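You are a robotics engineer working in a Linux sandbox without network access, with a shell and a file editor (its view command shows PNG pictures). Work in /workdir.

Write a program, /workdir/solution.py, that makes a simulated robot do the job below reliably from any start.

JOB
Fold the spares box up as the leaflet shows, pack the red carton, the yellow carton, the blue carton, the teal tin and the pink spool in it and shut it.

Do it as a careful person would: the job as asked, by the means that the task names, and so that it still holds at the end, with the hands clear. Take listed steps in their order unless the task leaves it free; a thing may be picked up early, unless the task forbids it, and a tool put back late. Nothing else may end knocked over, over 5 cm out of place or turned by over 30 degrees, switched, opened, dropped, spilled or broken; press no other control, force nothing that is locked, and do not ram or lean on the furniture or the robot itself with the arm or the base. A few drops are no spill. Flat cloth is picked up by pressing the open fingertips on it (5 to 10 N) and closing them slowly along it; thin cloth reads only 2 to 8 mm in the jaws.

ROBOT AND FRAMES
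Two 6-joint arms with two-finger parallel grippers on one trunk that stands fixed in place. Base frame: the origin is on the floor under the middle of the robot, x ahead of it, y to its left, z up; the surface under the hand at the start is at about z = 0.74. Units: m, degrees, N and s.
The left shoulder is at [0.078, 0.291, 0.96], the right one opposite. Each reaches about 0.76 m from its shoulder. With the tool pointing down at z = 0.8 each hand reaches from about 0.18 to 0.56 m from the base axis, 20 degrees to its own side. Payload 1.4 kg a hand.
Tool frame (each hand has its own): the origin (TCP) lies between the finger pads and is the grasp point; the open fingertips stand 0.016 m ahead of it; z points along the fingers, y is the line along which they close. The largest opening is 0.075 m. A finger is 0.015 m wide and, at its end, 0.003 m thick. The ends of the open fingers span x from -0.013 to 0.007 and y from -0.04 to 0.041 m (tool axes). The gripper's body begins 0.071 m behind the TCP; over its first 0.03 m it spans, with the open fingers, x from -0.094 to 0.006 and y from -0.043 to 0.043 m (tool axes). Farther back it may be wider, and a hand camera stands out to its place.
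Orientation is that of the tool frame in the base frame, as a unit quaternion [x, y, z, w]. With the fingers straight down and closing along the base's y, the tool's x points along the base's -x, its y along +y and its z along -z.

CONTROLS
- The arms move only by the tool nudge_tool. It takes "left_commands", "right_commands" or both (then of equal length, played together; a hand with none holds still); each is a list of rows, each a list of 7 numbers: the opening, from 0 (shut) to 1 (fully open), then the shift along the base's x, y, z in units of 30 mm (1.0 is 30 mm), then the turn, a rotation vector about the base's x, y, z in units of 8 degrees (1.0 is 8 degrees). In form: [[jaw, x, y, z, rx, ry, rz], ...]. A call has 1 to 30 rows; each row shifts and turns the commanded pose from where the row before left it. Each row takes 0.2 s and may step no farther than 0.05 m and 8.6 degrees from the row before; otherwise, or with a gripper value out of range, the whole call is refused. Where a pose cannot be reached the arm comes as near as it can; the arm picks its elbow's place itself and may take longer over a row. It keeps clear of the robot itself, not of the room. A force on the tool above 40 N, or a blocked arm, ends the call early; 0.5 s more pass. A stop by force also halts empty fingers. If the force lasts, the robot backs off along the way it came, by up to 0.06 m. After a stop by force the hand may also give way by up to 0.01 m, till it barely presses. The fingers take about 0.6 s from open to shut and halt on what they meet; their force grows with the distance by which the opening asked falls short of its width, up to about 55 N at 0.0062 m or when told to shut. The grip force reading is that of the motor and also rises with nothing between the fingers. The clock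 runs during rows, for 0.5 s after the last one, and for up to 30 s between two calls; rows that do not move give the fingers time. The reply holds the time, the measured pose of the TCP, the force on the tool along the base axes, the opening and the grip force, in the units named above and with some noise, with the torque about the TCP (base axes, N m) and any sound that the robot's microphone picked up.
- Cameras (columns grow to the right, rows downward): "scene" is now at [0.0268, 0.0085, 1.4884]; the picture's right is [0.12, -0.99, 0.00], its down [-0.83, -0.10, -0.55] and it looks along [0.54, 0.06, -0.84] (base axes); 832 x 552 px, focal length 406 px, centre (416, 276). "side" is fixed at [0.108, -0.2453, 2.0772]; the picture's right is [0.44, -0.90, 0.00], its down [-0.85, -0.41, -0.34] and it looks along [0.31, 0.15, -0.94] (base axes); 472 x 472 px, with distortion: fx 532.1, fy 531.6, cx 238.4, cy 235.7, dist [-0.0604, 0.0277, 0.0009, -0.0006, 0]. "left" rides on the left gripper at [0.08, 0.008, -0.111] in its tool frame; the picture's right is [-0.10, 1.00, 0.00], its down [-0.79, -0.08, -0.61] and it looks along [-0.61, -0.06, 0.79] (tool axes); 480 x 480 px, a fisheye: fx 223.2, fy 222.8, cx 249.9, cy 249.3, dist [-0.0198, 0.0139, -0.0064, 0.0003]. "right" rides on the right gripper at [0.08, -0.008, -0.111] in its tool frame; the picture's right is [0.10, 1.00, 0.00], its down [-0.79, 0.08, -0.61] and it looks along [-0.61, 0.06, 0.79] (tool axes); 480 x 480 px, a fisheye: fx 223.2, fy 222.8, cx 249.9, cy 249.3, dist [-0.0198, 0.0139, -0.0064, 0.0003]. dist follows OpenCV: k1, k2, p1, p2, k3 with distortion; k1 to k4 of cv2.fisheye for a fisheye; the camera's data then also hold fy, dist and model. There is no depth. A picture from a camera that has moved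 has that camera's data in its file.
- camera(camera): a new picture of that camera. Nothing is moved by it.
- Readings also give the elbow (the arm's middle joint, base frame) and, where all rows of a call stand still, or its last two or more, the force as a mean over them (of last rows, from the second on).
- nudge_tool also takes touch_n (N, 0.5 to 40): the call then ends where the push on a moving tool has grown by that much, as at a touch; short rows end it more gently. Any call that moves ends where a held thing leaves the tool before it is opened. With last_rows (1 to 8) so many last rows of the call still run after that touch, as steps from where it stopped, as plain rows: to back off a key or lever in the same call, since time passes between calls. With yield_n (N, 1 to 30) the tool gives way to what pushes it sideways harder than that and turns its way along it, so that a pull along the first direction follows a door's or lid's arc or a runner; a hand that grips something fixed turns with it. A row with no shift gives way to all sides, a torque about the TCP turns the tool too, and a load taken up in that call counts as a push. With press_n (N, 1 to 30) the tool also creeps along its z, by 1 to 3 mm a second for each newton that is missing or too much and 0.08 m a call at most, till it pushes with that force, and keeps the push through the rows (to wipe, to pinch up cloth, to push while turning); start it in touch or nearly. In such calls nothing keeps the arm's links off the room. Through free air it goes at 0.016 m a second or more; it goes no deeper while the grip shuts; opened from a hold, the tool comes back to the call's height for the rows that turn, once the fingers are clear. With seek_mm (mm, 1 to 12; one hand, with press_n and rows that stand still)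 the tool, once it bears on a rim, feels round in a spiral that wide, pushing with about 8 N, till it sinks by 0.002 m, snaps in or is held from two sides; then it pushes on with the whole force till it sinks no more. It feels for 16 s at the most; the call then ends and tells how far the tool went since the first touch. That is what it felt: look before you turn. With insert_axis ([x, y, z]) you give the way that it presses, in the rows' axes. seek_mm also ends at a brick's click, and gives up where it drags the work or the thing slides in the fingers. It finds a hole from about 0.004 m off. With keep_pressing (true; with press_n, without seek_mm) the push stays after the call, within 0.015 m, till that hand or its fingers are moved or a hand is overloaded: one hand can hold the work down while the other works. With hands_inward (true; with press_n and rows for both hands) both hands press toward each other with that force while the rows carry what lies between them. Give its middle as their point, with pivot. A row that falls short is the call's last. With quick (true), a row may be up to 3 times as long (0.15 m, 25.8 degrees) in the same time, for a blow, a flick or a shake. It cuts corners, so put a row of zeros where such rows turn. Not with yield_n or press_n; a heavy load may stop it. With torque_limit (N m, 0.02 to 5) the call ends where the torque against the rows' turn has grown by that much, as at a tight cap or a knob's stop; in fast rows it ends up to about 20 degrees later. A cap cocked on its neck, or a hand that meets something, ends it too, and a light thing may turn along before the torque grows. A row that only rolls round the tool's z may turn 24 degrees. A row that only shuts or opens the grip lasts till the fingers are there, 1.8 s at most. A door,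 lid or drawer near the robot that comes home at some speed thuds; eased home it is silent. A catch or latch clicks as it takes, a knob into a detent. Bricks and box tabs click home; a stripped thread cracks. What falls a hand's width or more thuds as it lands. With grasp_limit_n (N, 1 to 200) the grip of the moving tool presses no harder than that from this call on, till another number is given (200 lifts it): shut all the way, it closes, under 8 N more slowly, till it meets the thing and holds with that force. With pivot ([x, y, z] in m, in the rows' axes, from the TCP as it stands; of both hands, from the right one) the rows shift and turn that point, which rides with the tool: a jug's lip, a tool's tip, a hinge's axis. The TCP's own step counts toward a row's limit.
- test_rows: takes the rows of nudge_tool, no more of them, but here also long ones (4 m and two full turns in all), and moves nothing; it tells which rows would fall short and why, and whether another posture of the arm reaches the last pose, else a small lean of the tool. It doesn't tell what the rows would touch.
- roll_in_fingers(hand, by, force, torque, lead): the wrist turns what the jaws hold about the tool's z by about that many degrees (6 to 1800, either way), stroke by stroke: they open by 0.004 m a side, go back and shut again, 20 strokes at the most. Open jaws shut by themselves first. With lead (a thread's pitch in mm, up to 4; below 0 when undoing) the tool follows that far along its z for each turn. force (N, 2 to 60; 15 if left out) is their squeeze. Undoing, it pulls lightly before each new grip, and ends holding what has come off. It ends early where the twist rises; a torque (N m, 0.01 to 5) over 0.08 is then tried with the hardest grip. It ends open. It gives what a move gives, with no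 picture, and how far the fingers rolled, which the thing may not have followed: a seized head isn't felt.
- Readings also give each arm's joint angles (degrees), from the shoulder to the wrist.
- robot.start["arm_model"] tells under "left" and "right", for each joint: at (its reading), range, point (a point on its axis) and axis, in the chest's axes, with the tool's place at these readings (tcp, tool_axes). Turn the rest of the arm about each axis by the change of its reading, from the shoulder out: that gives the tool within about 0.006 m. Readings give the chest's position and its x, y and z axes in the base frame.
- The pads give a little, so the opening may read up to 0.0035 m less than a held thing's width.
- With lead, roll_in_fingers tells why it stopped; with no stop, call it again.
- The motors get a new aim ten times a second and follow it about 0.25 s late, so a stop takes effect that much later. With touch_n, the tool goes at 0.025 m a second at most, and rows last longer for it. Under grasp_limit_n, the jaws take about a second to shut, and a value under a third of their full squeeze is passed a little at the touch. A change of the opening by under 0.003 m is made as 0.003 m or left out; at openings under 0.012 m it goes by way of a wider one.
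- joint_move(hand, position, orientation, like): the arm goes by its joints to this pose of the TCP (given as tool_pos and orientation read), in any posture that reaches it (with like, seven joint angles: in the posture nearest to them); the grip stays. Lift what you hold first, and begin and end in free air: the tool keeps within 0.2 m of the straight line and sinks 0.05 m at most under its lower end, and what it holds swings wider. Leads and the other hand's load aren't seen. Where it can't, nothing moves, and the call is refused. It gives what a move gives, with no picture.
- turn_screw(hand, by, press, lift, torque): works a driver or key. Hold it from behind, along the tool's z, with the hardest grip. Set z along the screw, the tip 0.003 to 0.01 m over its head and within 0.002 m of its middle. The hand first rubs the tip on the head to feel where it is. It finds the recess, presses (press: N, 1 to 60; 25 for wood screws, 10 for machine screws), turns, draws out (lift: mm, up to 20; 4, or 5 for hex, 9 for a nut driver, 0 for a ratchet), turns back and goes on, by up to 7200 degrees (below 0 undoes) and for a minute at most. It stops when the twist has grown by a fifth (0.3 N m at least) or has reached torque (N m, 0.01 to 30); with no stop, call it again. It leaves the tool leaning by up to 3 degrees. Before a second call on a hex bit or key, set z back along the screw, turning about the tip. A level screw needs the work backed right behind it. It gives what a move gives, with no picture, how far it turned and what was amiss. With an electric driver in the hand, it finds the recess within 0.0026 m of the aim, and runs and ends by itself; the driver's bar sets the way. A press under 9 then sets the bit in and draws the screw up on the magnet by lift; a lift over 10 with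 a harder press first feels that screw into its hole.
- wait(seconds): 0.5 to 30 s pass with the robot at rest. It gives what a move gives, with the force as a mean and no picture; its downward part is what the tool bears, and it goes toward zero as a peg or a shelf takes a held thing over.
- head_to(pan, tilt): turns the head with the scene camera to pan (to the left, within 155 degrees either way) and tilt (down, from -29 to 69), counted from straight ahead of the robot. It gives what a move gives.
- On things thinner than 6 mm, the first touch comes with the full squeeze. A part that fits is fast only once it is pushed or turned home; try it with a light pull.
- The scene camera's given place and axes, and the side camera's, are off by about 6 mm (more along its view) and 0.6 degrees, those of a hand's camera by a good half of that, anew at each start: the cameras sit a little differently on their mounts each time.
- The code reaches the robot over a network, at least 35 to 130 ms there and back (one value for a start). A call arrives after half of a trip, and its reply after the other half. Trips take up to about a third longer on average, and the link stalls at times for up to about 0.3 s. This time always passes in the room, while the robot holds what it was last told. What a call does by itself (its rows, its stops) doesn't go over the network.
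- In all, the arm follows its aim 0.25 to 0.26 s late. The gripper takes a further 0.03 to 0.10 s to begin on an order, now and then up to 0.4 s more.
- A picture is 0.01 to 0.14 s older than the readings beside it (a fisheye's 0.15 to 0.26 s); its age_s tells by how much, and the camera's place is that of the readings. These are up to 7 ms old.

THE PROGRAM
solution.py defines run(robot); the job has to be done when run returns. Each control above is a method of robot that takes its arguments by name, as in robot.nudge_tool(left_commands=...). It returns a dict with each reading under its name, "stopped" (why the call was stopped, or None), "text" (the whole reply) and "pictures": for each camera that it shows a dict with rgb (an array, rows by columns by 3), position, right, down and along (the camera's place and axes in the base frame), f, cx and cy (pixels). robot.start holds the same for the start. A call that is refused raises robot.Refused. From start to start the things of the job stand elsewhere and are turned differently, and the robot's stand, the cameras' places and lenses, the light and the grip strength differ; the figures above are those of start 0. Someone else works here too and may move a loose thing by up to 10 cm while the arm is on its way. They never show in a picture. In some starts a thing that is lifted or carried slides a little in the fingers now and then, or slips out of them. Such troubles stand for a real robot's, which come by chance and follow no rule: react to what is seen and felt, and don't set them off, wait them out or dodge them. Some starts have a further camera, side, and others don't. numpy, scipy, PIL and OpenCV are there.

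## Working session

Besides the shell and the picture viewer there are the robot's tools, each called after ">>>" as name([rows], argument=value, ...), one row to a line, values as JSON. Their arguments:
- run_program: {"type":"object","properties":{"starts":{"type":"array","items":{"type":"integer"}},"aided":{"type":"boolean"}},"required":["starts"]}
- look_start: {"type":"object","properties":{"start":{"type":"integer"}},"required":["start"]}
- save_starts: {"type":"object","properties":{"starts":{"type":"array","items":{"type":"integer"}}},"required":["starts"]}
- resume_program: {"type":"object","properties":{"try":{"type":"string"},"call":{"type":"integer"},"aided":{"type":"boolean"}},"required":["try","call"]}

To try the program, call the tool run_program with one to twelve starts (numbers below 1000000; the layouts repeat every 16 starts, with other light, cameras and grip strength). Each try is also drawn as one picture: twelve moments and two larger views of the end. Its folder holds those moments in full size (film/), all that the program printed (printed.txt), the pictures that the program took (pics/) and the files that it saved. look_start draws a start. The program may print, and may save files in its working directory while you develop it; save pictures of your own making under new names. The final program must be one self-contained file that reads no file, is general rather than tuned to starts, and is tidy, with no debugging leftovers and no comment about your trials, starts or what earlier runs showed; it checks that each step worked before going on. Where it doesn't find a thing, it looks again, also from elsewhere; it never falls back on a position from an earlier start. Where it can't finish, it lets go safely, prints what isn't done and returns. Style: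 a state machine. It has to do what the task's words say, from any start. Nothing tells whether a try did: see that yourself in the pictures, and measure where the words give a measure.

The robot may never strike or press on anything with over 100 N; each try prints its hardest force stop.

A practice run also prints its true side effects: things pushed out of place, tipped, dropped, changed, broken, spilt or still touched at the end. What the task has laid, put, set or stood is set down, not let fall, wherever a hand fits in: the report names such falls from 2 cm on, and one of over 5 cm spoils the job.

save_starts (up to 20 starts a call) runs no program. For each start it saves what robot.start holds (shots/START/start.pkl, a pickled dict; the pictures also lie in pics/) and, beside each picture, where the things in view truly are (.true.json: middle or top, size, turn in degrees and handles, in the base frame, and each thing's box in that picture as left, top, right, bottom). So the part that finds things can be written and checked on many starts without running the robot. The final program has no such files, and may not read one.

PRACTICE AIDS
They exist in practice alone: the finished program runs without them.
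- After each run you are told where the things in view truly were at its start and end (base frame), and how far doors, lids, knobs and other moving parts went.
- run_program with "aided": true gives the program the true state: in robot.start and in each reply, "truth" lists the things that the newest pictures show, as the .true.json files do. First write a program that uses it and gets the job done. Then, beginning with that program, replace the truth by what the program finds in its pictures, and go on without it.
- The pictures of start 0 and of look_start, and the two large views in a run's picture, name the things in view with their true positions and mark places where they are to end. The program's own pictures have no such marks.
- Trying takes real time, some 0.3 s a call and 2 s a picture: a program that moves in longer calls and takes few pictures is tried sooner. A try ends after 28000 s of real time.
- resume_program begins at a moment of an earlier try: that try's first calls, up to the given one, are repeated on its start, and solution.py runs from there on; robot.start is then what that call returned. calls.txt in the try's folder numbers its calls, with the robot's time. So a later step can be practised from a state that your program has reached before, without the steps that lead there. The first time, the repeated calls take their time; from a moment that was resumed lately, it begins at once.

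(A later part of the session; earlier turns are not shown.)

```bash
cd /workdir && cat src/h_plan.py src/i_moves.py
```

```text
# ---------------------------------------------------------------- choosing postures and routes

DECK_EDGE, DECK_TOP = 169.0, 875.0
RIMS = [np.vstack([np.linspace(a, b, 1 + int(np.linalg.norm(b - a) / 40), endpoint=False)
                   for a, b in zip(panel.outline, np.roll(panel.outline, -1, axis=0))]) for panel in PANELS.values()]


def excess(value):
    return np.maximum(value, 0)


def body_gap(points):
    """How far points are from the robot's deck and the feet of its arms."""
    x, y, z = np.moveaxis(points, -1, 0)
    out, up = np.minimum(np.maximum(x - DECK_EDGE, np.abs(y) - 436), np.hypot(x - 60, np.abs(y) - 300) - 140), z - DECK_TOP
    return np.hypot(excess(out), excess(up)) - np.sqrt(excess(-out) * excess(-up))


def block_gap(points, blocks):
    """How far points are from the nearest of some blocks, each a frame with its least and greatest corner."""
    gap = np.full(points.shape[:-1], 999.0)
    for frame, least, greatest in blocks:
        local = apply(inverse(frame), points)
        out = np.maximum(least - local, local - greatest)
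        gap = np.minimum(gap, np.sqrt((excess(out) ** 2).sum(-1)) + np.minimum(out.max(-1), 0))
    return gap


def arm_gap(left, right):
    return (np.linalg.norm(left[:, :, None] - right[:, None], axis=-1) - RADII - RADII[:, None]).min((1, 2))


def descend(residuals, x):
    """Damped Gauss-Newton steps toward the least sum of squares."""
    misfit = residuals(x)
    for _ in range(25):
        slopes = np.array([(residuals(x + step) - misfit) / 0.01 for step in 0.01 * np.eye(len(x))])
        tries = [x] + [x - share * np.linalg.solve(slopes @ slopes.T + damping * np.eye(len(x)), slopes @ misfit)
                       for damping, share in ((0.1, 1), (1, 0.5), (10, 1), (10, 0.25), (200, 1), (200, 0.1), (4000, 1))]
        before = misfit @ misfit
        x, misfit = min(((each, residuals(each)) for each in tries), key=lambda pair: pair[1] @ pair[1])
        if misfit @ misfit > 0.99 * before - 0.03:
            break
    return x


class Plan:
    def __init__(self, values, box, cost, fault):
        self.values, self.box, self.cost, self.fault = values, box, cost, fault


class Planner(Watch):
    """Chooses how the hands stand for a step, where the box should lie for it, and ways through the air."""

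    def __init__(self, robot):
        super().__init__(robot)
        self.packed = []

    def raised_panels(self, moving=()):
        frames = panel_frames(self.angles)
        return [(frames[name], vec(*panel.corners.min(0), 0), vec(*panel.corners.max(0), CARD)) for name, panel in PANELS.items()
                if name not in family(moving) and apply(frames[name], panel.outline)[:, 2].max() > 12]

    def spare_blocks(self, but):
        return [(seen.frame, -vec(*seen.size[:2] / 2, 99), seen.size * (0.5, 0.5, 1))
                for name, seen in self.spares.items() if name not in but]

    def hand_faults(self, paths, box, panels, spares):
        """By how much the hands' goals come too near the joints' limits, the robot, the table and what is on it."""
        faults, balls = {}, []
        for hand in filter(paths.get, HANDS):
            arm, goals = self.arms[hand], [goal.moved(box) for goal in paths[hand]]
            joints, aims = arm.postures(goals)
            openings = [goal.opening for goal in goals]
            true, aimed = arm.balls(joints, openings, arm.errors), arm.balls(aims, openings, 0 * arm.errors)
            balls.append((true, aimed))
            over = arm.joints_for(goals[0].but(Z * excess(TABLE_Z + 75 - goals[0].place[2])).tool)
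            gap = np.min([block_gap(apply(inverse(box), true), panels), block_gap(true, spares), self.table.gap(true)], axis=0) - RADII
            faults.update({
                (hand, "over"): excess([6 - room(over)]),
                (hand, "joints"): excess(9 - np.minimum(room(joints), room(aims) + 4)),
                (hand, "nod"): 1.5 * excess(joints[:, 3] + arm.errors[3] + 6 - NOD_STOP),
                (hand, "body"): 0.5 * excess(np.maximum(12 - body_gap(true), 15 - body_gap(aimed)) + RADII).max(1),
                (hand, "table"): 0.5 * excess(TABLE_Z + 18 - (true[..., 2] - RADII)[:, :-10].min(1)),
                (hand, "things"): 0.5 * excess(np.maximum(14 - gap[:, :-10].min(1), 5 - gap[:, -10:].min(1)))})
        for kind, (left, right) in enumerate(zip(*balls)) if len(balls) == 2 else ():
            faults["arms", kind] = 0.25 * excess(32 - arm_gap(left, right))
        faults["edge"] = 0.5 * excess(self.table.edge + 18 - apply(box, paths.get("on table", [(0, 0, 0)]))[:, 0])
        return faults

    def box_faults(self, way, rim, rising, margin):
        """By how much the box, at the end of a way or on it, comes too near the robot, the table's ends and other things."""
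        points, (x, y, _) = apply(way, rim), apply(way[-1], [(0, 60, 0), (0, -90, 0), (0, 0, 0)]).T
        gaps = vec(x.min() - self.table.edge - 78, self.table.left - 90 - y.max(), y[2] - self.table.right)
        around = np.min([np.where(rising, body_gap(points), 99), self.table.gap(points),
                         block_gap(points, self.spare_blocks(self.packed)) - 12], axis=0).min(1)
        return 0.8 * excess(np.r_[margin - gaps, margin - around[-1], -around[:-1]])

    def choose(self, make, values, options=((),), moving=(), freedom=(), also_at=(), hint=None):
        """The best plan for make(*option, *values), which gives the hands' goals in the box frame.

        Each value is given as (usual, leeway), and so are the box's x, y and yaw in freedom if it may be moved.
        The search begins at the hint, an earlier plan, if there is one.
        """
        home, count = self.box, len(values)
        usual, leeway = np.array([*values, *freedom], float).T
        panels, frames = self.raised_panels(moving), panel_frames(self.angles)
        spares = self.spare_blocks([*moving, *self.packed] if freedom or also_at else moving)
        rim = np.vstack([apply(frames[name], points) for name, points in zip(NAMES, RIMS)])
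        rising = (rim[:, 2] > 12) | np.repeat([name in family(moving) for name in NAMES], [len(points) for points in RIMS])

        def residuals(x, option):
            chosen = usual + leeway * x
            self.box = slid(pose(position=Z * TABLE_Z), *chosen[count:]) if freedom else home
            paths = make(*option, *chosen[:count])
            faults = [fault for box in (self.box, *also_at) for fault in self.hand_faults(paths, box, panels, spares).values()]
            if not also_at:
                faults.append(self.box_faults(slide(home, self.box, 4 if freedom else 1), rim, rising, 10 * bool(freedom)))
            return np.concatenate([x, x ** 3 / 4, [paths.get("toll", 0)], *faults])

        def size(start):
            return np.linalg.norm(residuals(*start))
        random, plans = np.random.default_rng(0), []
        spread = np.r_[np.full(count, 0.6), np.full(len(freedom), 0.9)]
        draws = [0 * spread, *random.normal(0, spread, (70 if freedom else 12, len(spread)))]
        ranked = sorted((sorted(((x, option) for x in draws), key=size) for option in options), key=lambda starts: size(starts[0]))
        starts = [starts[rank] for rank in range(8) for starts in ranked[:6]][:16 if freedom else 8]
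        if hint:
            starts.insert(0, ((hint.values[-count:] - usual) / leeway, hint.values[:-count]))
        for x, option in starts:
            x = descend(lambda x: residuals(x, option), x)
            misfit = residuals(x, option)
            plans.append(Plan((*option, *(usual + leeway * x)[:count]), self.box, misfit @ misfit / 2, misfit[2 * len(x) + 1:].max()))
            if min(plan.cost for plan in plans) < 0.6 * len(plans):
                break
        self.box = home
        return min(plans, key=lambda plan: plan.cost)

    def leeway(self, hand, joints, opening):
        """By how much postures of an arm are clear enough for a flight."""
        arm, mate, openings = self.arms[hand], self.arms[other(hand)], np.full(len(joints), opening)
        balls, panels = arm.balls(joints, openings, arm.errors), self.raised_panels()
        gaps = [body_gap(arm.balls(joints, openings, 0 * arm.errors)) - 15, self.table.gap(balls) - 14,
                block_gap(apply(inverse(self.box), balls), panels) - 14, balls[..., 2] - TABLE_Z - (66 if panels else 40)]
        return np.min([(np.min(gaps, axis=0) - RADII).min(1), 3 * (room(joints) - 3),
                       arm_gap(balls, mate.balls(mate.joints[None], [mate.width], mate.errors)) - 30,
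                       arm_gap(arm.balls(joints, openings, 0 * arm.errors), mate.balls(mate.aim[None], [mate.width], 0 * mate.errors)) - 30],
                      axis=0)

    def above(self, hand, goal):
        """The lowest place straight over a goal from which the hand can fly."""
        goals = [goal.slack(Z * lift) for lift in range(0, 130, 6)]
        joints = self.arms[hand].postures([each.moved(self.box) for each in goals])[0]
        return goals[(np.minimum(self.leeway(hand, joints, goal.opening), 5) - np.arange(len(goals))).argmax()]

    def route(self, hand, goal):
        """Goals in the base frame by way of which an arm's joints get clear to a goal."""
        arm, random = self.arms[hand], np.random.default_rng(0)
        straight, opening = np.linspace(arm.aim, arm.posture(goal), 4), max(goal.opening, arm.width)
        ends = np.minimum(self.leeway(hand, straight[[0, -1]], opening) - 3, 0)
        needed = np.minimum(np.interp(np.arange(36), (2, 14), (ends[0], 0)), np.interp(np.arange(36), (21, 33), (0, ends[1])))
        best, shortfall = straight, np.full(36, np.inf)
        for attempt in range(250):
            way = best + random.normal(0, random.uniform(2, 18), (4, 6)) * vec(0, 1, 1, 0)[:, None] * (attempt > 0)
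            joints = np.vstack([np.linspace(a, b, 12) for a, b in zip(way, way[1:])])
            short = excess(needed - self.leeway(hand, joints, opening))
            if short @ short < shortfall @ shortfall:
                best, shortfall = way, short
            if shortfall.max() < 2:
                break
        if shortfall.max() > 16:
            raise Trouble(f"no free way for the {hand} hand")
        tools = arm.true_tool(best[1:3], arm.errors)
        return [Goal(apply(tool, TIP), tool[:3, :3], goal.opening) for tool in tools] + [goal]


# ---------------------------------------------------------------- moves that many steps share

SIGNS = ((1,), (-1,))
WORK_SPOT = vec(410, -160)  # where both hands reach the box best


def face_grip(point, heading, flip, opening=0):
    """A grip on a flat panel's two faces, with the fingers pointing along heading."""
    return Goal(point, np.array([np.cross(flip * Z, heading), flip * Z, heading]).T, opening)


def presser(u, v, yaw, lean, force):
    """Open fingers that press the card on the table."""
    return Goal((u, v, CARD), upright(yaw, -lean * vec(cos(yaw), sin(yaw))), 60, force=force)


class Hands(Planner):
    """Moves of the hands, with goals in the box frame."""

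    def __init__(self, robot):
        super().__init__(robot)
        self.guesses = [{}]

    def here(self, hand):
        return self.arms[hand].goal.moved(inverse(self.box))

    def off(self, hand, goal):
        """How far a hand is read to be from a goal."""
        return apply(inverse(self.box), self.arms[hand].at(goal.anchor)) - goal.place

    def go(self, hand, *goals, speed=40, rest=0, **options):
        self.rig.move({hand: [goal.moved(self.box) for goal in goals]}, speed, rest, **options)

    def fly(self, hand, goal):
        self.rig.move({hand: self.route(hand, goal.moved(self.box))}, 160, rest=1, free=True, grasp_limit_n=FULL_GRIP)

    def rise(self, hand):
        start = self.here(hand).slack()
        clear = self.above(hand, start)
        if clear.place[2] > start.place[2]:
            self.go(hand, start, clear, speed=90)

    def travel(self, hand, goal):
        """Takes a hand to just over a goal, and returns that place."""
        self.rise(hand)
        self.fly(hand, self.above(hand, goal))
        return self.here(hand)

    def withdraw(self, hand):
        """Takes a hand's push away, opens it and draws it back along its fingers."""
        arm = self.arms[hand]
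        eased = Goal(arm.at(), arm.tool[:3, :3], arm.goal.opening).moved(inverse(self.box))
        opened = eased.but(opening=min(arm.width + 14, OPEN))
        way = [goal for goal in map(opened.back, (12, 24, 36)) if room(arm.posture(goal.moved(self.box))) > 2]
        self.go(hand, eased, opened, rest=2)
        if way and self.leeway(hand, arm.joints[None], arm.width)[0] < 0:
            self.go(hand, *way)

    def is_parked(self, hand):
        return np.linalg.norm(self.arms[hand].at() - PARKED[hand].place) < 50

    def park(self, *hands):
        for hand in hands:
            if not self.is_parked(hand):
                self.rise(hand)
                self.fly(hand, PARKED[hand].moved(inverse(self.box)))

    def confirm(self, hand, *names):
        """A last look from near by before a hand closes in."""
        before, held = self.box, not self.is_parked(other(hand))
        self.look([self.view(hand)], [{name: self.angles[name] for name in names}], 2.5 if held else 5, held)
        if self.moved_by(before) > 20:
            raise Trouble("the box has been moved")

    def moved_by(self, before):
        return np.linalg.norm(apply(self.box - before, RIMS[0]), axis=1).max()

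    def expect(self, outcome, *mishaps):
        """Notes how some creases may stand after the next move: as meant, anywhere short of that, or as after a mishap."""
        count = 2 + int(max(abs(angle - self.angles[name]) for name, angle in outcome.items()) / 22)
        self.guesses = [{name: angle + share * (self.angles[name] - angle) for name, angle in outcome.items()}
                        for share in np.linspace(0, 1, count)] + [{**outcome, **mishap} for mishap in mishaps]

    def review(self, *hands, slack=5):
        """Takes both hands away and sees what a move has done; a hand that is named has a look on its way."""
        views = []
        for hand in hands:
            self.rise(hand)
            self.park(other(hand))
            views.append(self.view(hand))
        self.park(*HANDS)
        self.look(views, self.guesses, slack)
        self.guesses = [{}]

    def settle(self, hand, goal):
        """Brings a hand in free air right to a goal; returns the shift that this took."""
        shift = np.zeros(3)
        for _ in range(3):
            self.go(hand, goal.but(shift), speed=70, rest=1)
            miss = self.off(hand, goal)
            if np.linalg.norm(miss) < 1.5:
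                break
            shift -= 0.8 * miss
        return shift

    def trace(self, hand, goals):
        """Leads a hand through goals, each time making up for what it missed the last one by; returns that shift."""
        shift = np.zeros(3)
        for goal in goals:
            self.go(hand, goal.but(shift), speed=35)
            shift = np.clip(shift - 0.6 * self.off(hand, goal), -20, 20)
        return shift

    def sink(self, hand, goal):
        """Takes a hand down to a goal, pushing the harder the more it is held back."""
        depth = 0
        for _ in range(3):
            self.go(hand, goal.but(-Z * depth), speed=35, rest=1)
            if self.off(hand, goal)[2] < 3:
                break
            depth = min(depth + 1.5 * self.off(hand, goal)[2], 20)

    def feel_table(self, hand, goal):
        """Lowers a hand on to a goal on the table; returns how high it then reads."""
        for depth in (3, 7, 11):
            self.go(hand, goal.slack(-Z * depth), speed=30, rest=1)
            if self.off(hand, goal)[2] + depth > 2.8:
                break
        return self.off(hand, goal)[2]

    def hold_down(self, hand, goal):
        self.travel(hand, goal)
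        self.confirm(hand)
        self.go(hand, goal.slack(Z * 8), speed=80)
        self.go(hand, goal.slack(-Z * 1.5), goal, speed=30)

    def wall_grip(self, wall, flip, along, lean):
        panel = PANELS[wall]
        point = panel.hinge + 20 * panel.outward + along * np.abs(panel.axis) + Z * 3.5 * (wall == "front")
        grip = face_grip(point, -panel.outward, flip, 40)
        return grip.but(axes=grip.axes @ turn(-Y * lean)).moved(panel_frames({wall: 90})[wall])

    def take_wall(self, hand, grip):
        over = self.travel(hand, grip)
        self.confirm(hand)
        self.go(hand, over, grip, speed=60)
        self.close_on_card(hand, grip)

    def close_on_card(self, hand, grip):
        self.go(hand, grip.but(opening=0), rest=4, grasp_limit_n=40)
        if self.arms[hand].width > 12:
            self.go(hand, grip.but(opening=0), rest=4)
        if not 0.8 < self.arms[hand].width < 12:
            raise Trouble(f"the {hand} hand hasn't closed on the card")

    def leave_card(self, hand):
        opened = self.here(hand).slack(opening=24)
        self.go(hand, opened, rest=2, grasp_limit_n=FULL_GRIP)
        self.go(hand, opened.back(36), speed=50, rest=1)

    def leave_wall(self, hand):
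        self.go(hand, self.here(hand).slack(opening=36), rest=2, grasp_limit_n=FULL_GRIP)
        self.rise(hand)

    def walls(self):
        """The walls by which the box can be held."""
        return [wall for wall in ("near side", "far side", "front") if self.angles[wall] > 78]

    def carry(self, target):
        """Slides and turns the box by one of its walls."""
        hand, *values = self.choose(
            lambda hand, *values: {hand: [self.wall_grip(*values)]}, [(0, 32), (8, 15)],
            product(HANDS, self.walls(), (1, -1)), also_at=[target]).values
        self.take_wall(hand, self.wall_grip(*values))
        grip = self.here(hand).but(force=-Z)
        try:
            self.rig.move({hand: [grip.moved(box) for box in slide(self.box, target, 4)]}, 60, rest=1)
        finally:
            moved = self.arms[hand].tool @ inverse(grip.tool)
            self.box = pose(turn(Z * bearing(moved[:3, 0])), (*moved[:2, 3], TABLE_Z))
        self.leave_wall(hand)
        return hand

    def drag(self, target):
        """Slides the flat blank under pressing fingers."""
        shift = apply(inverse(self.box), target[:3, 3])
        press = presser(*self.choose(lambda *values: {"right": [presser(*values, -14 * Z)]},
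                                     [(0, 25), (-30, 25), (0, 60), (0, 15)], also_at=[target]).values, -14 * Z)
        self.hold_down("right", press)
        self.go("right", press.but(1.15 * shift, force=press.force + 5.6 * unit(shift)), speed=60, rest=2)
        self.box = target
        return "right"

    def arrange(self, make, values, options=((),), moving=()):
        """Plans a step, and first moves the box if the hands can then do it better. Returns the plan's values."""
        options = list(options)
        plan = self.choose(make, values, options, moving)
        for gain in (3, 6, 12):
            if plan.cost < gain:
                break
            (x, y), yaw = (self.box[:2, 3] + WORK_SPOT) / 2, bearing(self.box[:3, 0])
            better = self.choose(make, values, options, moving, [(x, 80), (y, 80), (yaw / 2, 30) if self.walls() else (yaw, 0.01)])
            if better.cost > 0.85 * plan.cost - gain:
                break
            self.review(self.carry(better.box) if self.walls() else self.drag(better.box), slack=14)
            if self.packed:
                self.find_spares()
            plan = self.choose(make, values, options, moving, hint=better)
        if plan.fault > 10:
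            raise Trouble("the hands find no room for the next step")
        return plan.values

    def viewpoints(self, hand, count, seed):
        """Well spread poses from which a hand's camera sees the flat blank."""
        arm, random, found = self.arms[hand], np.random.default_rng(seed), []
        for _ in range(1500):
            v = random.uniform(-40, 190) if hand == "left" else random.uniform(-300, 110)
            place = apply(self.box, (random.uniform(-90, 80), v, random.uniform(55, 110)))
            yaw = bearing(place - arm.base) + random.uniform(-50, 50)
            goal = Goal(place, stance(yaw, random.uniform(0, 42), random.uniform(-75, 75)), OPEN)
            joints = arm.posture(goal)
            if self.leeway(hand, joints[None], OPEN)[0] > 20:
                found.append((joints, goal.moved(inverse(self.box))))
            if len(found) == 60:
                break
        chosen = found[:1]
        while len(chosen) < min(count, len(found)):
            chosen.append(max(found, key=lambda a: min(np.linalg.norm((a[0] - b[0]) * [2, 1, 1, 1, 2, 0.7]) for b in chosen)))
        return [goal for _, goal in sorted(chosen, key=lambda a: a[0][5])]

    def calibrate(self, hand, seed):
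        """Finds an arm's errors from its camera's views of the flat blank; tells whether the views agree."""
        arm, views, pictures = self.arms[hand], [], []
        for goal in self.viewpoints(hand, 12, seed):
            if self.leeway(hand, arm.posture(goal.moved(self.box))[None], OPEN)[0] < 0:
                continue
            self.rig.move({hand: self.route(hand, goal.moved(self.box))}, 160, rest=2, free=True)
            pictures.append(self.rig.picture(hand))
            camera, tip = inverse(self.box) @ arm.camera, apply(inverse(self.box), arm.at())
            fit = Fit(pictures[-1:], lambda x: ([about(tip, x[:3], x[3:]) @ camera], {}), [3, 3, 3, 12, 12, 8],
                      passes=((55, 1.0), (25, 0.4), (6, 0), (4, 0)))
            if fit.share > 0.7 and fit.matched > 40:
                views.append((arm.joints, self.box @ fit.cameras[0]))
                if len(views) == 2:
                    arm.calibrate(views, find_fingers(pictures, arm.nominal_mount))
        misfit = arm.calibrate(views, find_fingers(pictures, arm.nominal_mount)) if views else np.inf
        self.park(hand)
        return len(views) >= 8 and misfit < 2.5
```

```bash
cd /workdir && cat src/l_pack.py src/g_watch.py src/f_rig.py
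```

```text
# ---------------------------------------------------------------- packing

CARRY_HEIGHT, GENTLE_GRIP = 72.0, 10


class Packer(Lid):
    """Puts the spares into the tray with the left hand."""

    def __init__(self, robot):
        super().__init__(robot)
        self.picked_at = None

    def is_inside(self, name):
        seen = self.spares[name]
        u, v, z = apply(inverse(self.box) @ seen.frame, SPARES[name].corners(seen.size)).T
        return np.abs(u).max() < 93 and -84 < v.min() and v.max() < 75 and z.max() < 45

    def search_spare(self, name):
        """Looks for a spare with the hand's camera from several places."""
        for u, v in ((0, 60), (0, 250), (120, 180), (-120, 180)):
            def make(yaw, lean, *place):
                return {"left": [Goal(place, stance(yaw, lean), OPEN)]}
            goal, = make(*self.choose(make, [(-45, 40), (20, 15), (u, 30), (v, 30), (130, 10)]).values)["left"]
            self.travel("left", goal)
            seen = find_spare(name, *self.view("left"), apply(self.box, (u, v, 0)), 220)
            if seen:
                self.spares[name] = seen
                break
        self.park("left")
        if name not in self.spares:
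            raise Trouble(f"the {name} is nowhere to be seen")

    def spare_goals(self, name, quarter, lean, play, swing, put_swing):
        """Where the hand takes a spare, where it passes with it, and where it sets it down; and the width held."""
        seen, spare = self.spares[name], SPARES[name]
        local = inverse(self.box) @ seen.frame
        reach = bearing(local[:3, 3] - apply(inverse(self.box), self.arms["left"].base))
        lengthwise = quarter % 180 > 0
        width, put_yaw = seen.size[1 - lengthwise], 90 * lengthwise - 90 + put_swing * spare.round
        yaw = reach + (swing if spare.round else wrap(bearing(local[:3, 0]) + quarter - reach))
        on_floor = within(PANELS["floor"].corners, local[:2, 3])
        pick = Goal(local[:3, 3] + Z * (4 + CARD * on_floor), stance(yaw, lean), min(width + play, OPEN))
        put = Goal(spare.slot + (0, -3 * lengthwise, 3.5), stance(put_yaw, lean), width + 8)
        between = Goal((pick.place + put.place) / 2, stance((yaw + put_yaw) / 2, lean), width)
        return [pick, *(goal.but(Z * (CARRY_HEIGHT - goal.place[2])) for goal in (pick, between, put)), put], width

    def pack_spare(self, name):
        def make(quarter, *values):
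            return {"left": self.spare_goals(name, quarter, *values)[0], "toll": 3 * (quarter % 180 > 0)}
        quarters = [(0,)] if SPARES[name].round else [(0,), (90,), (180,), (270,)]
        values = self.arrange(make, [(15, 14), (20, 5), (0, 50), (20, 40)], quarters, [name])
        (pick, *_), _ = self.spare_goals(name, *values)
        self.travel("left", pick)
        self.confirm("left")
        self.go("left", pick.but(Z * (self.spares[name].size[2] + 14)), speed=70, rest=2)
        self.close_look(name)
        (pick, *way, put), width = self.spare_goals(name, *values)
        pick = pick.but(self.settle("left", pick.but(Z * (self.spares[name].size[2] + 4))))
        self.go("left", pick, speed=50, rest=1)
        self.go("left", pick.but(opening=0), rest=4, grasp_limit_n=GENTLE_GRIP)
        self.check_hold(name, width)
        self.picked_at, self.rig.carrying = pick.moved(self.box), True
        self.go("left", *(goal.but(opening=0) for goal in way), speed=90)
        shift = self.settle("left", way[-1].but(opening=0))
        self.check_hold(name, width)
        self.go("left", put.but(shift, opening=0), speed=50, rest=1)
        self.check_hold(name, width)
        self.rig.carrying = False
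        self.go("left", put.but(shift), rest=2)
        self.go("left", way[-1].but(shift), speed=80)
        self.packed.append(name)
        self.review("left")

    def close_look(self, name):
        before = self.spares[name]
        seen = find_spare(name, *self.view("left"), before.frame[:3, 3], 110)
        if seen is None:
            raise Trouble(f"the {name} is no longer there")
        motion = inverse(before.frame) @ seen.frame
        yaw = wrap(bearing(motion[:3, 0]), 180) * (not SPARES[name].round)
        if np.linalg.norm(motion[:3, 3]) > 15 or abs(yaw) > 15:
            raise Trouble(f"the {name} has been moved")
        self.spares[name] = Sighting(slid(before.frame, *motion[:2, 3], yaw), before.size)

    def check_hold(self, name, width):
        if abs(self.arms["left"].width + 1.5 - width) > 6:
            raise Trouble(f"the {name} isn't in the hand")

    def put_back(self):
        """Sets a spare that is still in the hand down where it was taken."""
        self.rig.carrying = False
        if self.arms["left"].width > 12:
            here, pick = self.here("left"), self.picked_at.moved(inverse(self.box))
            way = [goal.but(Z * (CARRY_HEIGHT - goal.place[2])) for goal in (here, pick)] + [pick]
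            self.go("left", *(goal.but(opening=0) for goal in way), speed=60, rest=1)
            self.go("left", pick, rest=2)


# ---------------------------------------------------------------- keeping track of the box

PARKED = {"left": Goal((290, 450, 930), stance(30, 15), OPEN), "right": Goal((230, -570, 950), stance(-55, 20), OPEN)}


def family(names):
    """Some panels with all that hang on them."""
    result = set(names)
    for name, panel in PANELS.items():
        if panel.parent in result:
            result.add(name)
    return result


def slid(box, u, v, yaw):
    return box @ pose(turn(Z * yaw), (u, v, 0))


def slide(start, end, count):
    """Evenly spaced poses of the box on its way over the table, the last of them the end."""
    motion = inverse(start) @ end
    return np.array([slid(start, *motion[:2, 3] * share, bearing(motion[:3, 0]) * share) for share in np.arange(1, count + 1) / count])


class Watch:
    """What is known of the box and the spares, and the looks that keep it true."""

    def __init__(self, robot):
        self.rig = Rig(robot)
        self.arms = self.rig.arms
        self.box = self.table = None
        self.angles = dict.fromkeys(NAMES[1:], 0.0)
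        self.spares = {}
        self.head_error = np.eye(4)

    def view(self, camera):
        picture = self.rig.picture(camera)
        return picture, self.arms[camera].camera if camera in HANDS else picture.pose @ self.head_error

    def find_flat_box(self):
        """Finds the flat blank, and from its known size the error in the scene camera's pose."""
        for x, y in ((430, -150), (350, -350), (450, 150), (600, -150)):
            self.rig.face((x, y, TABLE_Z))
            picture = self.rig.picture("scene")
            box = find_blank(picture)
            fit = Fit([picture], lambda x: ([inverse(slid(box, *x[:3])) @ picture.pose @ pose(turn(x[3:6]), x[6:])], {}),
                      [8, 8, 1.5, 0.4, 0.4, 0.4, 3, 3, 6], passes=((30, 1.0), (12, 0.4), (5, 0), (4, 0)))
            if fit.share > 0.7 and fit.matched > 70:
                self.box, self.head_error = slid(box, *fit.x[:3]), pose(turn(fit.x[3:6]), fit.x[6:])
                self.table = Table(picture, picture.pose @ self.head_error, self.box)
                return
        raise Trouble("the flat box is nowhere to be seen")

    def find_spares(self):
        view = self.view("scene")
        sightings = {name: find_spare(name, *view, apply(self.box, (0, 130, 0)), 420) for name in SPARES}
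        self.spares = {name: sighting for name, sighting in sightings.items() if sighting}

    def fit(self, views, box, angles, slack, loose, **more):
        """Fits the box's place (within about slack) and the loose angles (within about their values) to some views."""
        def model(x):
            drift = x[-9:] if slack else np.zeros(9)
            cameras = [about(apply(camera, 140 * Z), drift[3:6], drift[6:]) @ camera if picture.fisheye else camera
                       for picture, camera in views]
            return ([inverse(slid(box, *drift[:3])) @ camera for camera in cameras],
                    {**angles, **{name: angles[name] + change for name, change in zip(loose, x)}})
        spread = list(loose.values()) + [slack, slack, slack / 3.5, 0.4, 0.4, 1, 1, 1, 1] * bool(slack)
        fit = Fit([picture for picture, _ in views], model, spread, **more)
        fit.box = slid(box, *fit.x[-9:-6]) if slack else box
        return fit

    def look(self, hand_views=(), guesses=({},), slack=5, held=False):
        """Measures the box's place and the creases named in the guesses, of which the first is the likeliest.

        A box that is held can't have gone far, and the arms may hide it.
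        """
        views = [self.view("scene"), *hand_views]
        angles, doubted = {**self.angles, **guesses[0]}, dict.fromkeys(guesses[0], 5)
        loose = {**{name: 2 for name, angle in angles.items() if abs(angle) > 3}, **doubted}
        fit = self.fit(views, self.box, angles, slack, loose)
        if fit.share < 0.72 and not held:
            wide = max((self.fit(views[:1], slid(self.box, *offset), angles, 25, {})
                        for offset in product((0, -60, 60), (0, -60, 60), (0, -18, 18))), key=lambda each: each.merit)
            wide = self.fit(views, wide.box, angles, 4, loose)
            fit = wide if wide.merit > fit.merit + 5 else fit
        if len(guesses) > 1:
            views = [(picture, fit.box @ camera) for (picture, _), camera in zip(views, fit.cameras)]
            rivals = [self.fit(views, fit.box, {**fit.angles, **guess}, 0, doubted, passes=((20, 1.0), (4, 0))) for guess in guesses]
            best = max(rivals, key=lambda each: each.merit + (each is rivals[0]))
            fit = self.fit(views, fit.box, best.angles, 2, loose, passes=((8, 0.4), (4, 0)))
        if fit.share > 0.6 and fit.matched > 25:
            self.box = fit.box
            self.angles.update({name: fit.angles[name] for name in doubted})
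        elif not held:
            raise Trouble("the box doesn't look as it should")


# ---------------------------------------------------------------- the robot

HANDS = ("left", "right")
FULL_GRIP = 200


class Trouble(Exception):
    """A step went wrong."""


def other(hand):
    return HANDS[hand == "left"]


def stance(yaw=0.0, pitch=0.0, roll=0.0):
    """Tool axes: straight down with the camera behind, turned by roll, tips swung ahead by pitch, all turned by yaw."""
    return turn(Z * yaw) @ turn(-Y * pitch) @ turn(Z * roll) @ np.diag([-1.0, 1.0, -1.0])


def upright(yaw, lean):
    """Tool axes: straight down and turned by yaw, then the body leant toward u and v by so many degrees."""
    return turn(np.cross(Z, (*lean[:2], 0))) @ stance(yaw)


def jaw(sign, width):
    """The end of one finger's inner face in the tool frame."""
    return TIP + Y * sign * width / 2


class Rig:
    """Moves the hands to true poses and takes pictures."""

    def __init__(self, robot):
        self.robot = robot
        self.arms = {hand: Arm(hand, robot.start) for hand in HANDS}
        self.head = 1000 * np.asarray(robot.start["pictures"]["scene"]["position"])
        self.clicks = 0
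        self.carrying = False

    def call(self, control, **arguments):
        try:
            reply = getattr(self.robot, control)(**arguments)
        except self.robot.Refused as refusal:
            raise Trouble(f"refused: {refusal}") from None
        if "left_tool_pos" in reply:
            for arm in self.arms.values():
                arm.read(reply)
        self.clicks += sum(line.count("click") for line in reply.get("text", "").splitlines() if line.startswith("heard"))
        return reply

    def picture(self, camera):
        picture = Picture(self.call("camera", camera=camera)["pictures"][camera])
        if camera in HANDS:
            arm = self.arms[camera]
            arm.joints = arm.solve(picture.pose @ inverse(arm.nominal_mount))
        return picture

    def face(self, place):
        """Turns the head toward a place."""
        sight = np.asarray(place) - self.head
        tilt = atan(-sight[2], np.hypot(*sight[:2]))
        self.call("head_to", pan=float(bearing(sight)), tilt=float(min(tilt, 68)))

    def move(self, paths, speed=120.0, rest=0, free=False, **options):
        """Takes each hand through its goals, at a speed in mm/s: in straight lines or, in free air, by its joints."""
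        arms = {hand: self.arms[hand] for hand in paths}
        tracks = {hand: [(arm.aim - arm.lead, arm.goal)] for hand, arm in arms.items()}
        for ends in zip(*paths.values()):
            legs, count = {}, 1
            for (hand, arm), end in zip(arms.items(), ends):
                (aim, start), end_aim = tracks[hand][-1], arm.posture(end)
                if room(end_aim) < -3:
                    raise Trouble(f"the {hand} hand can't reach its place")
                way = max(np.linalg.norm(apply(arm.chain(end_aim)[0] - arm.chain(aim)[0], TIP)),
                          abs(end.opening - start.opening) / 2, (np.abs(end_aim - aim) * (6, 6, 6, 3.5, 3.5, 3.5)).max(),
                          4.5 * np.linalg.norm(rotvec(end.axes @ start.axes.T)))
                legs[hand], count = (aim, start, end_aim, end), max(count, int(np.ceil(way / (0.2 * speed))))
            for hand, (aim, start, end_aim, end) in legs.items():
                for share in np.arange(1, count + 1) / count:
                    goal = start.toward(end, share)
                    tracks[hand].append((aim + (end_aim - aim) * share if free else arms[hand].posture(goal), goal))
        self.play({hand: self.ahead(arms[hand], track + track[-1:] * rest) for hand, track in tracks.items()}, options)
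        for arm in arms.values() if free else ():
            arm.aim = arm.aim + 0.3 * np.clip(arm.joints + arm.lead - arm.aim, -2, 2)

    @staticmethod
    def ahead(arm, track):
        """A track with each joint's aim ahead by as much as friction holds it back."""
        result = [(arm.aim, arm.goal)]
        for (before, _), (joints, goal) in zip(track, track[1:]):
            arm.lead = np.clip(arm.lead + joints - before, -LAG, LAG)
            result.append((np.clip(joints + arm.lead, *LIMITS), goal))
        return result

    def rows(self, hand, track):
        poses = self.arms[hand].chain(np.array([joints for joints, _ in track]))[0]
        return np.array([[np.clip(goal.opening / OPEN, 0, 1), *(b[:3, 3] - a[:3, 3]) / 30, *rotvec(b @ inverse(a)) / 8]
                         for a, b, (_, goal) in zip(poses, poses[1:], track[1:])])

    def play(self, tracks, options):
        """Sends tracks of joint aims as rows, and takes them up again after a harmless stop."""
        stops = 0
        while len(next(iter(tracks.values()))) > 1:
            rows = {hand: self.rows(hand, track[:31]) for hand, track in tracks.items()}
            steps = np.vstack(list(rows.values()))
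            if np.linalg.norm(steps[:, 1:4], axis=1).max() > 1.6 or np.linalg.norm(steps[:, 4:], axis=1).max() > 1.06:
                tracks = {hand: track[:1] + [step for a, b in zip(track, track[1:]) for step in (((a[0] + b[0]) / 2, b[1]), b)]
                          for hand, track in tracks.items()}
                continue
            reply = self.call("nudge_tool", **{f"{hand}_commands": rows[hand].tolist() for hand in rows}, **options)
            stop, done = reply["stopped"], len(steps) // len(rows)
            done = min(done, int(re.search(r"row (\d+)|$", stop or "")[1] or done))
            resting = {hand: (arm.aim, arm.goal) for hand, arm in self.arms.items() if hand not in tracks}
            for hand, arm in self.arms.items():
                if hand in tracks:
                    arm.aim, arm.goal = tracks[hand][done]
                if stop or f"{hand} hand out of reach" in reply["text"]:
                    arm.aim_here(arm.goal.opening)
            if "out of reach" in reply["text"]:
                raise Trouble("a hand fell short of its way")
            if stop:
                stops += 1
                if stops > 3 or not self.is_harmless(stop, resting):
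                    raise Trouble(stop)
                self.press_again(resting)
            tracks = {hand: [(self.arms[hand].aim, self.arms[hand].goal)] + track[done + (not stop):] for hand, track in tracks.items()}

    def is_harmless(self, stop, resting):
        """Whether a stop only tells that a card's edge has left the fingers, or of a jolt to a hand that holds the card down."""
        if "left the tool" in stop:
            return not self.carrying
        return any(f"({hand} hand)" in stop and goal.force[2] < -10 for hand, (_, goal) in resting.items())

    def press_again(self, resting):
        """Gives a resting hand back the push that a stop has taken from it."""
        for hand, (aim, goal) in resting.items():
            if goal.force.any():
                self.play({hand: [(joints, goal) for joints in np.linspace(self.arms[hand].aim, aim, 9)]}, {})
```

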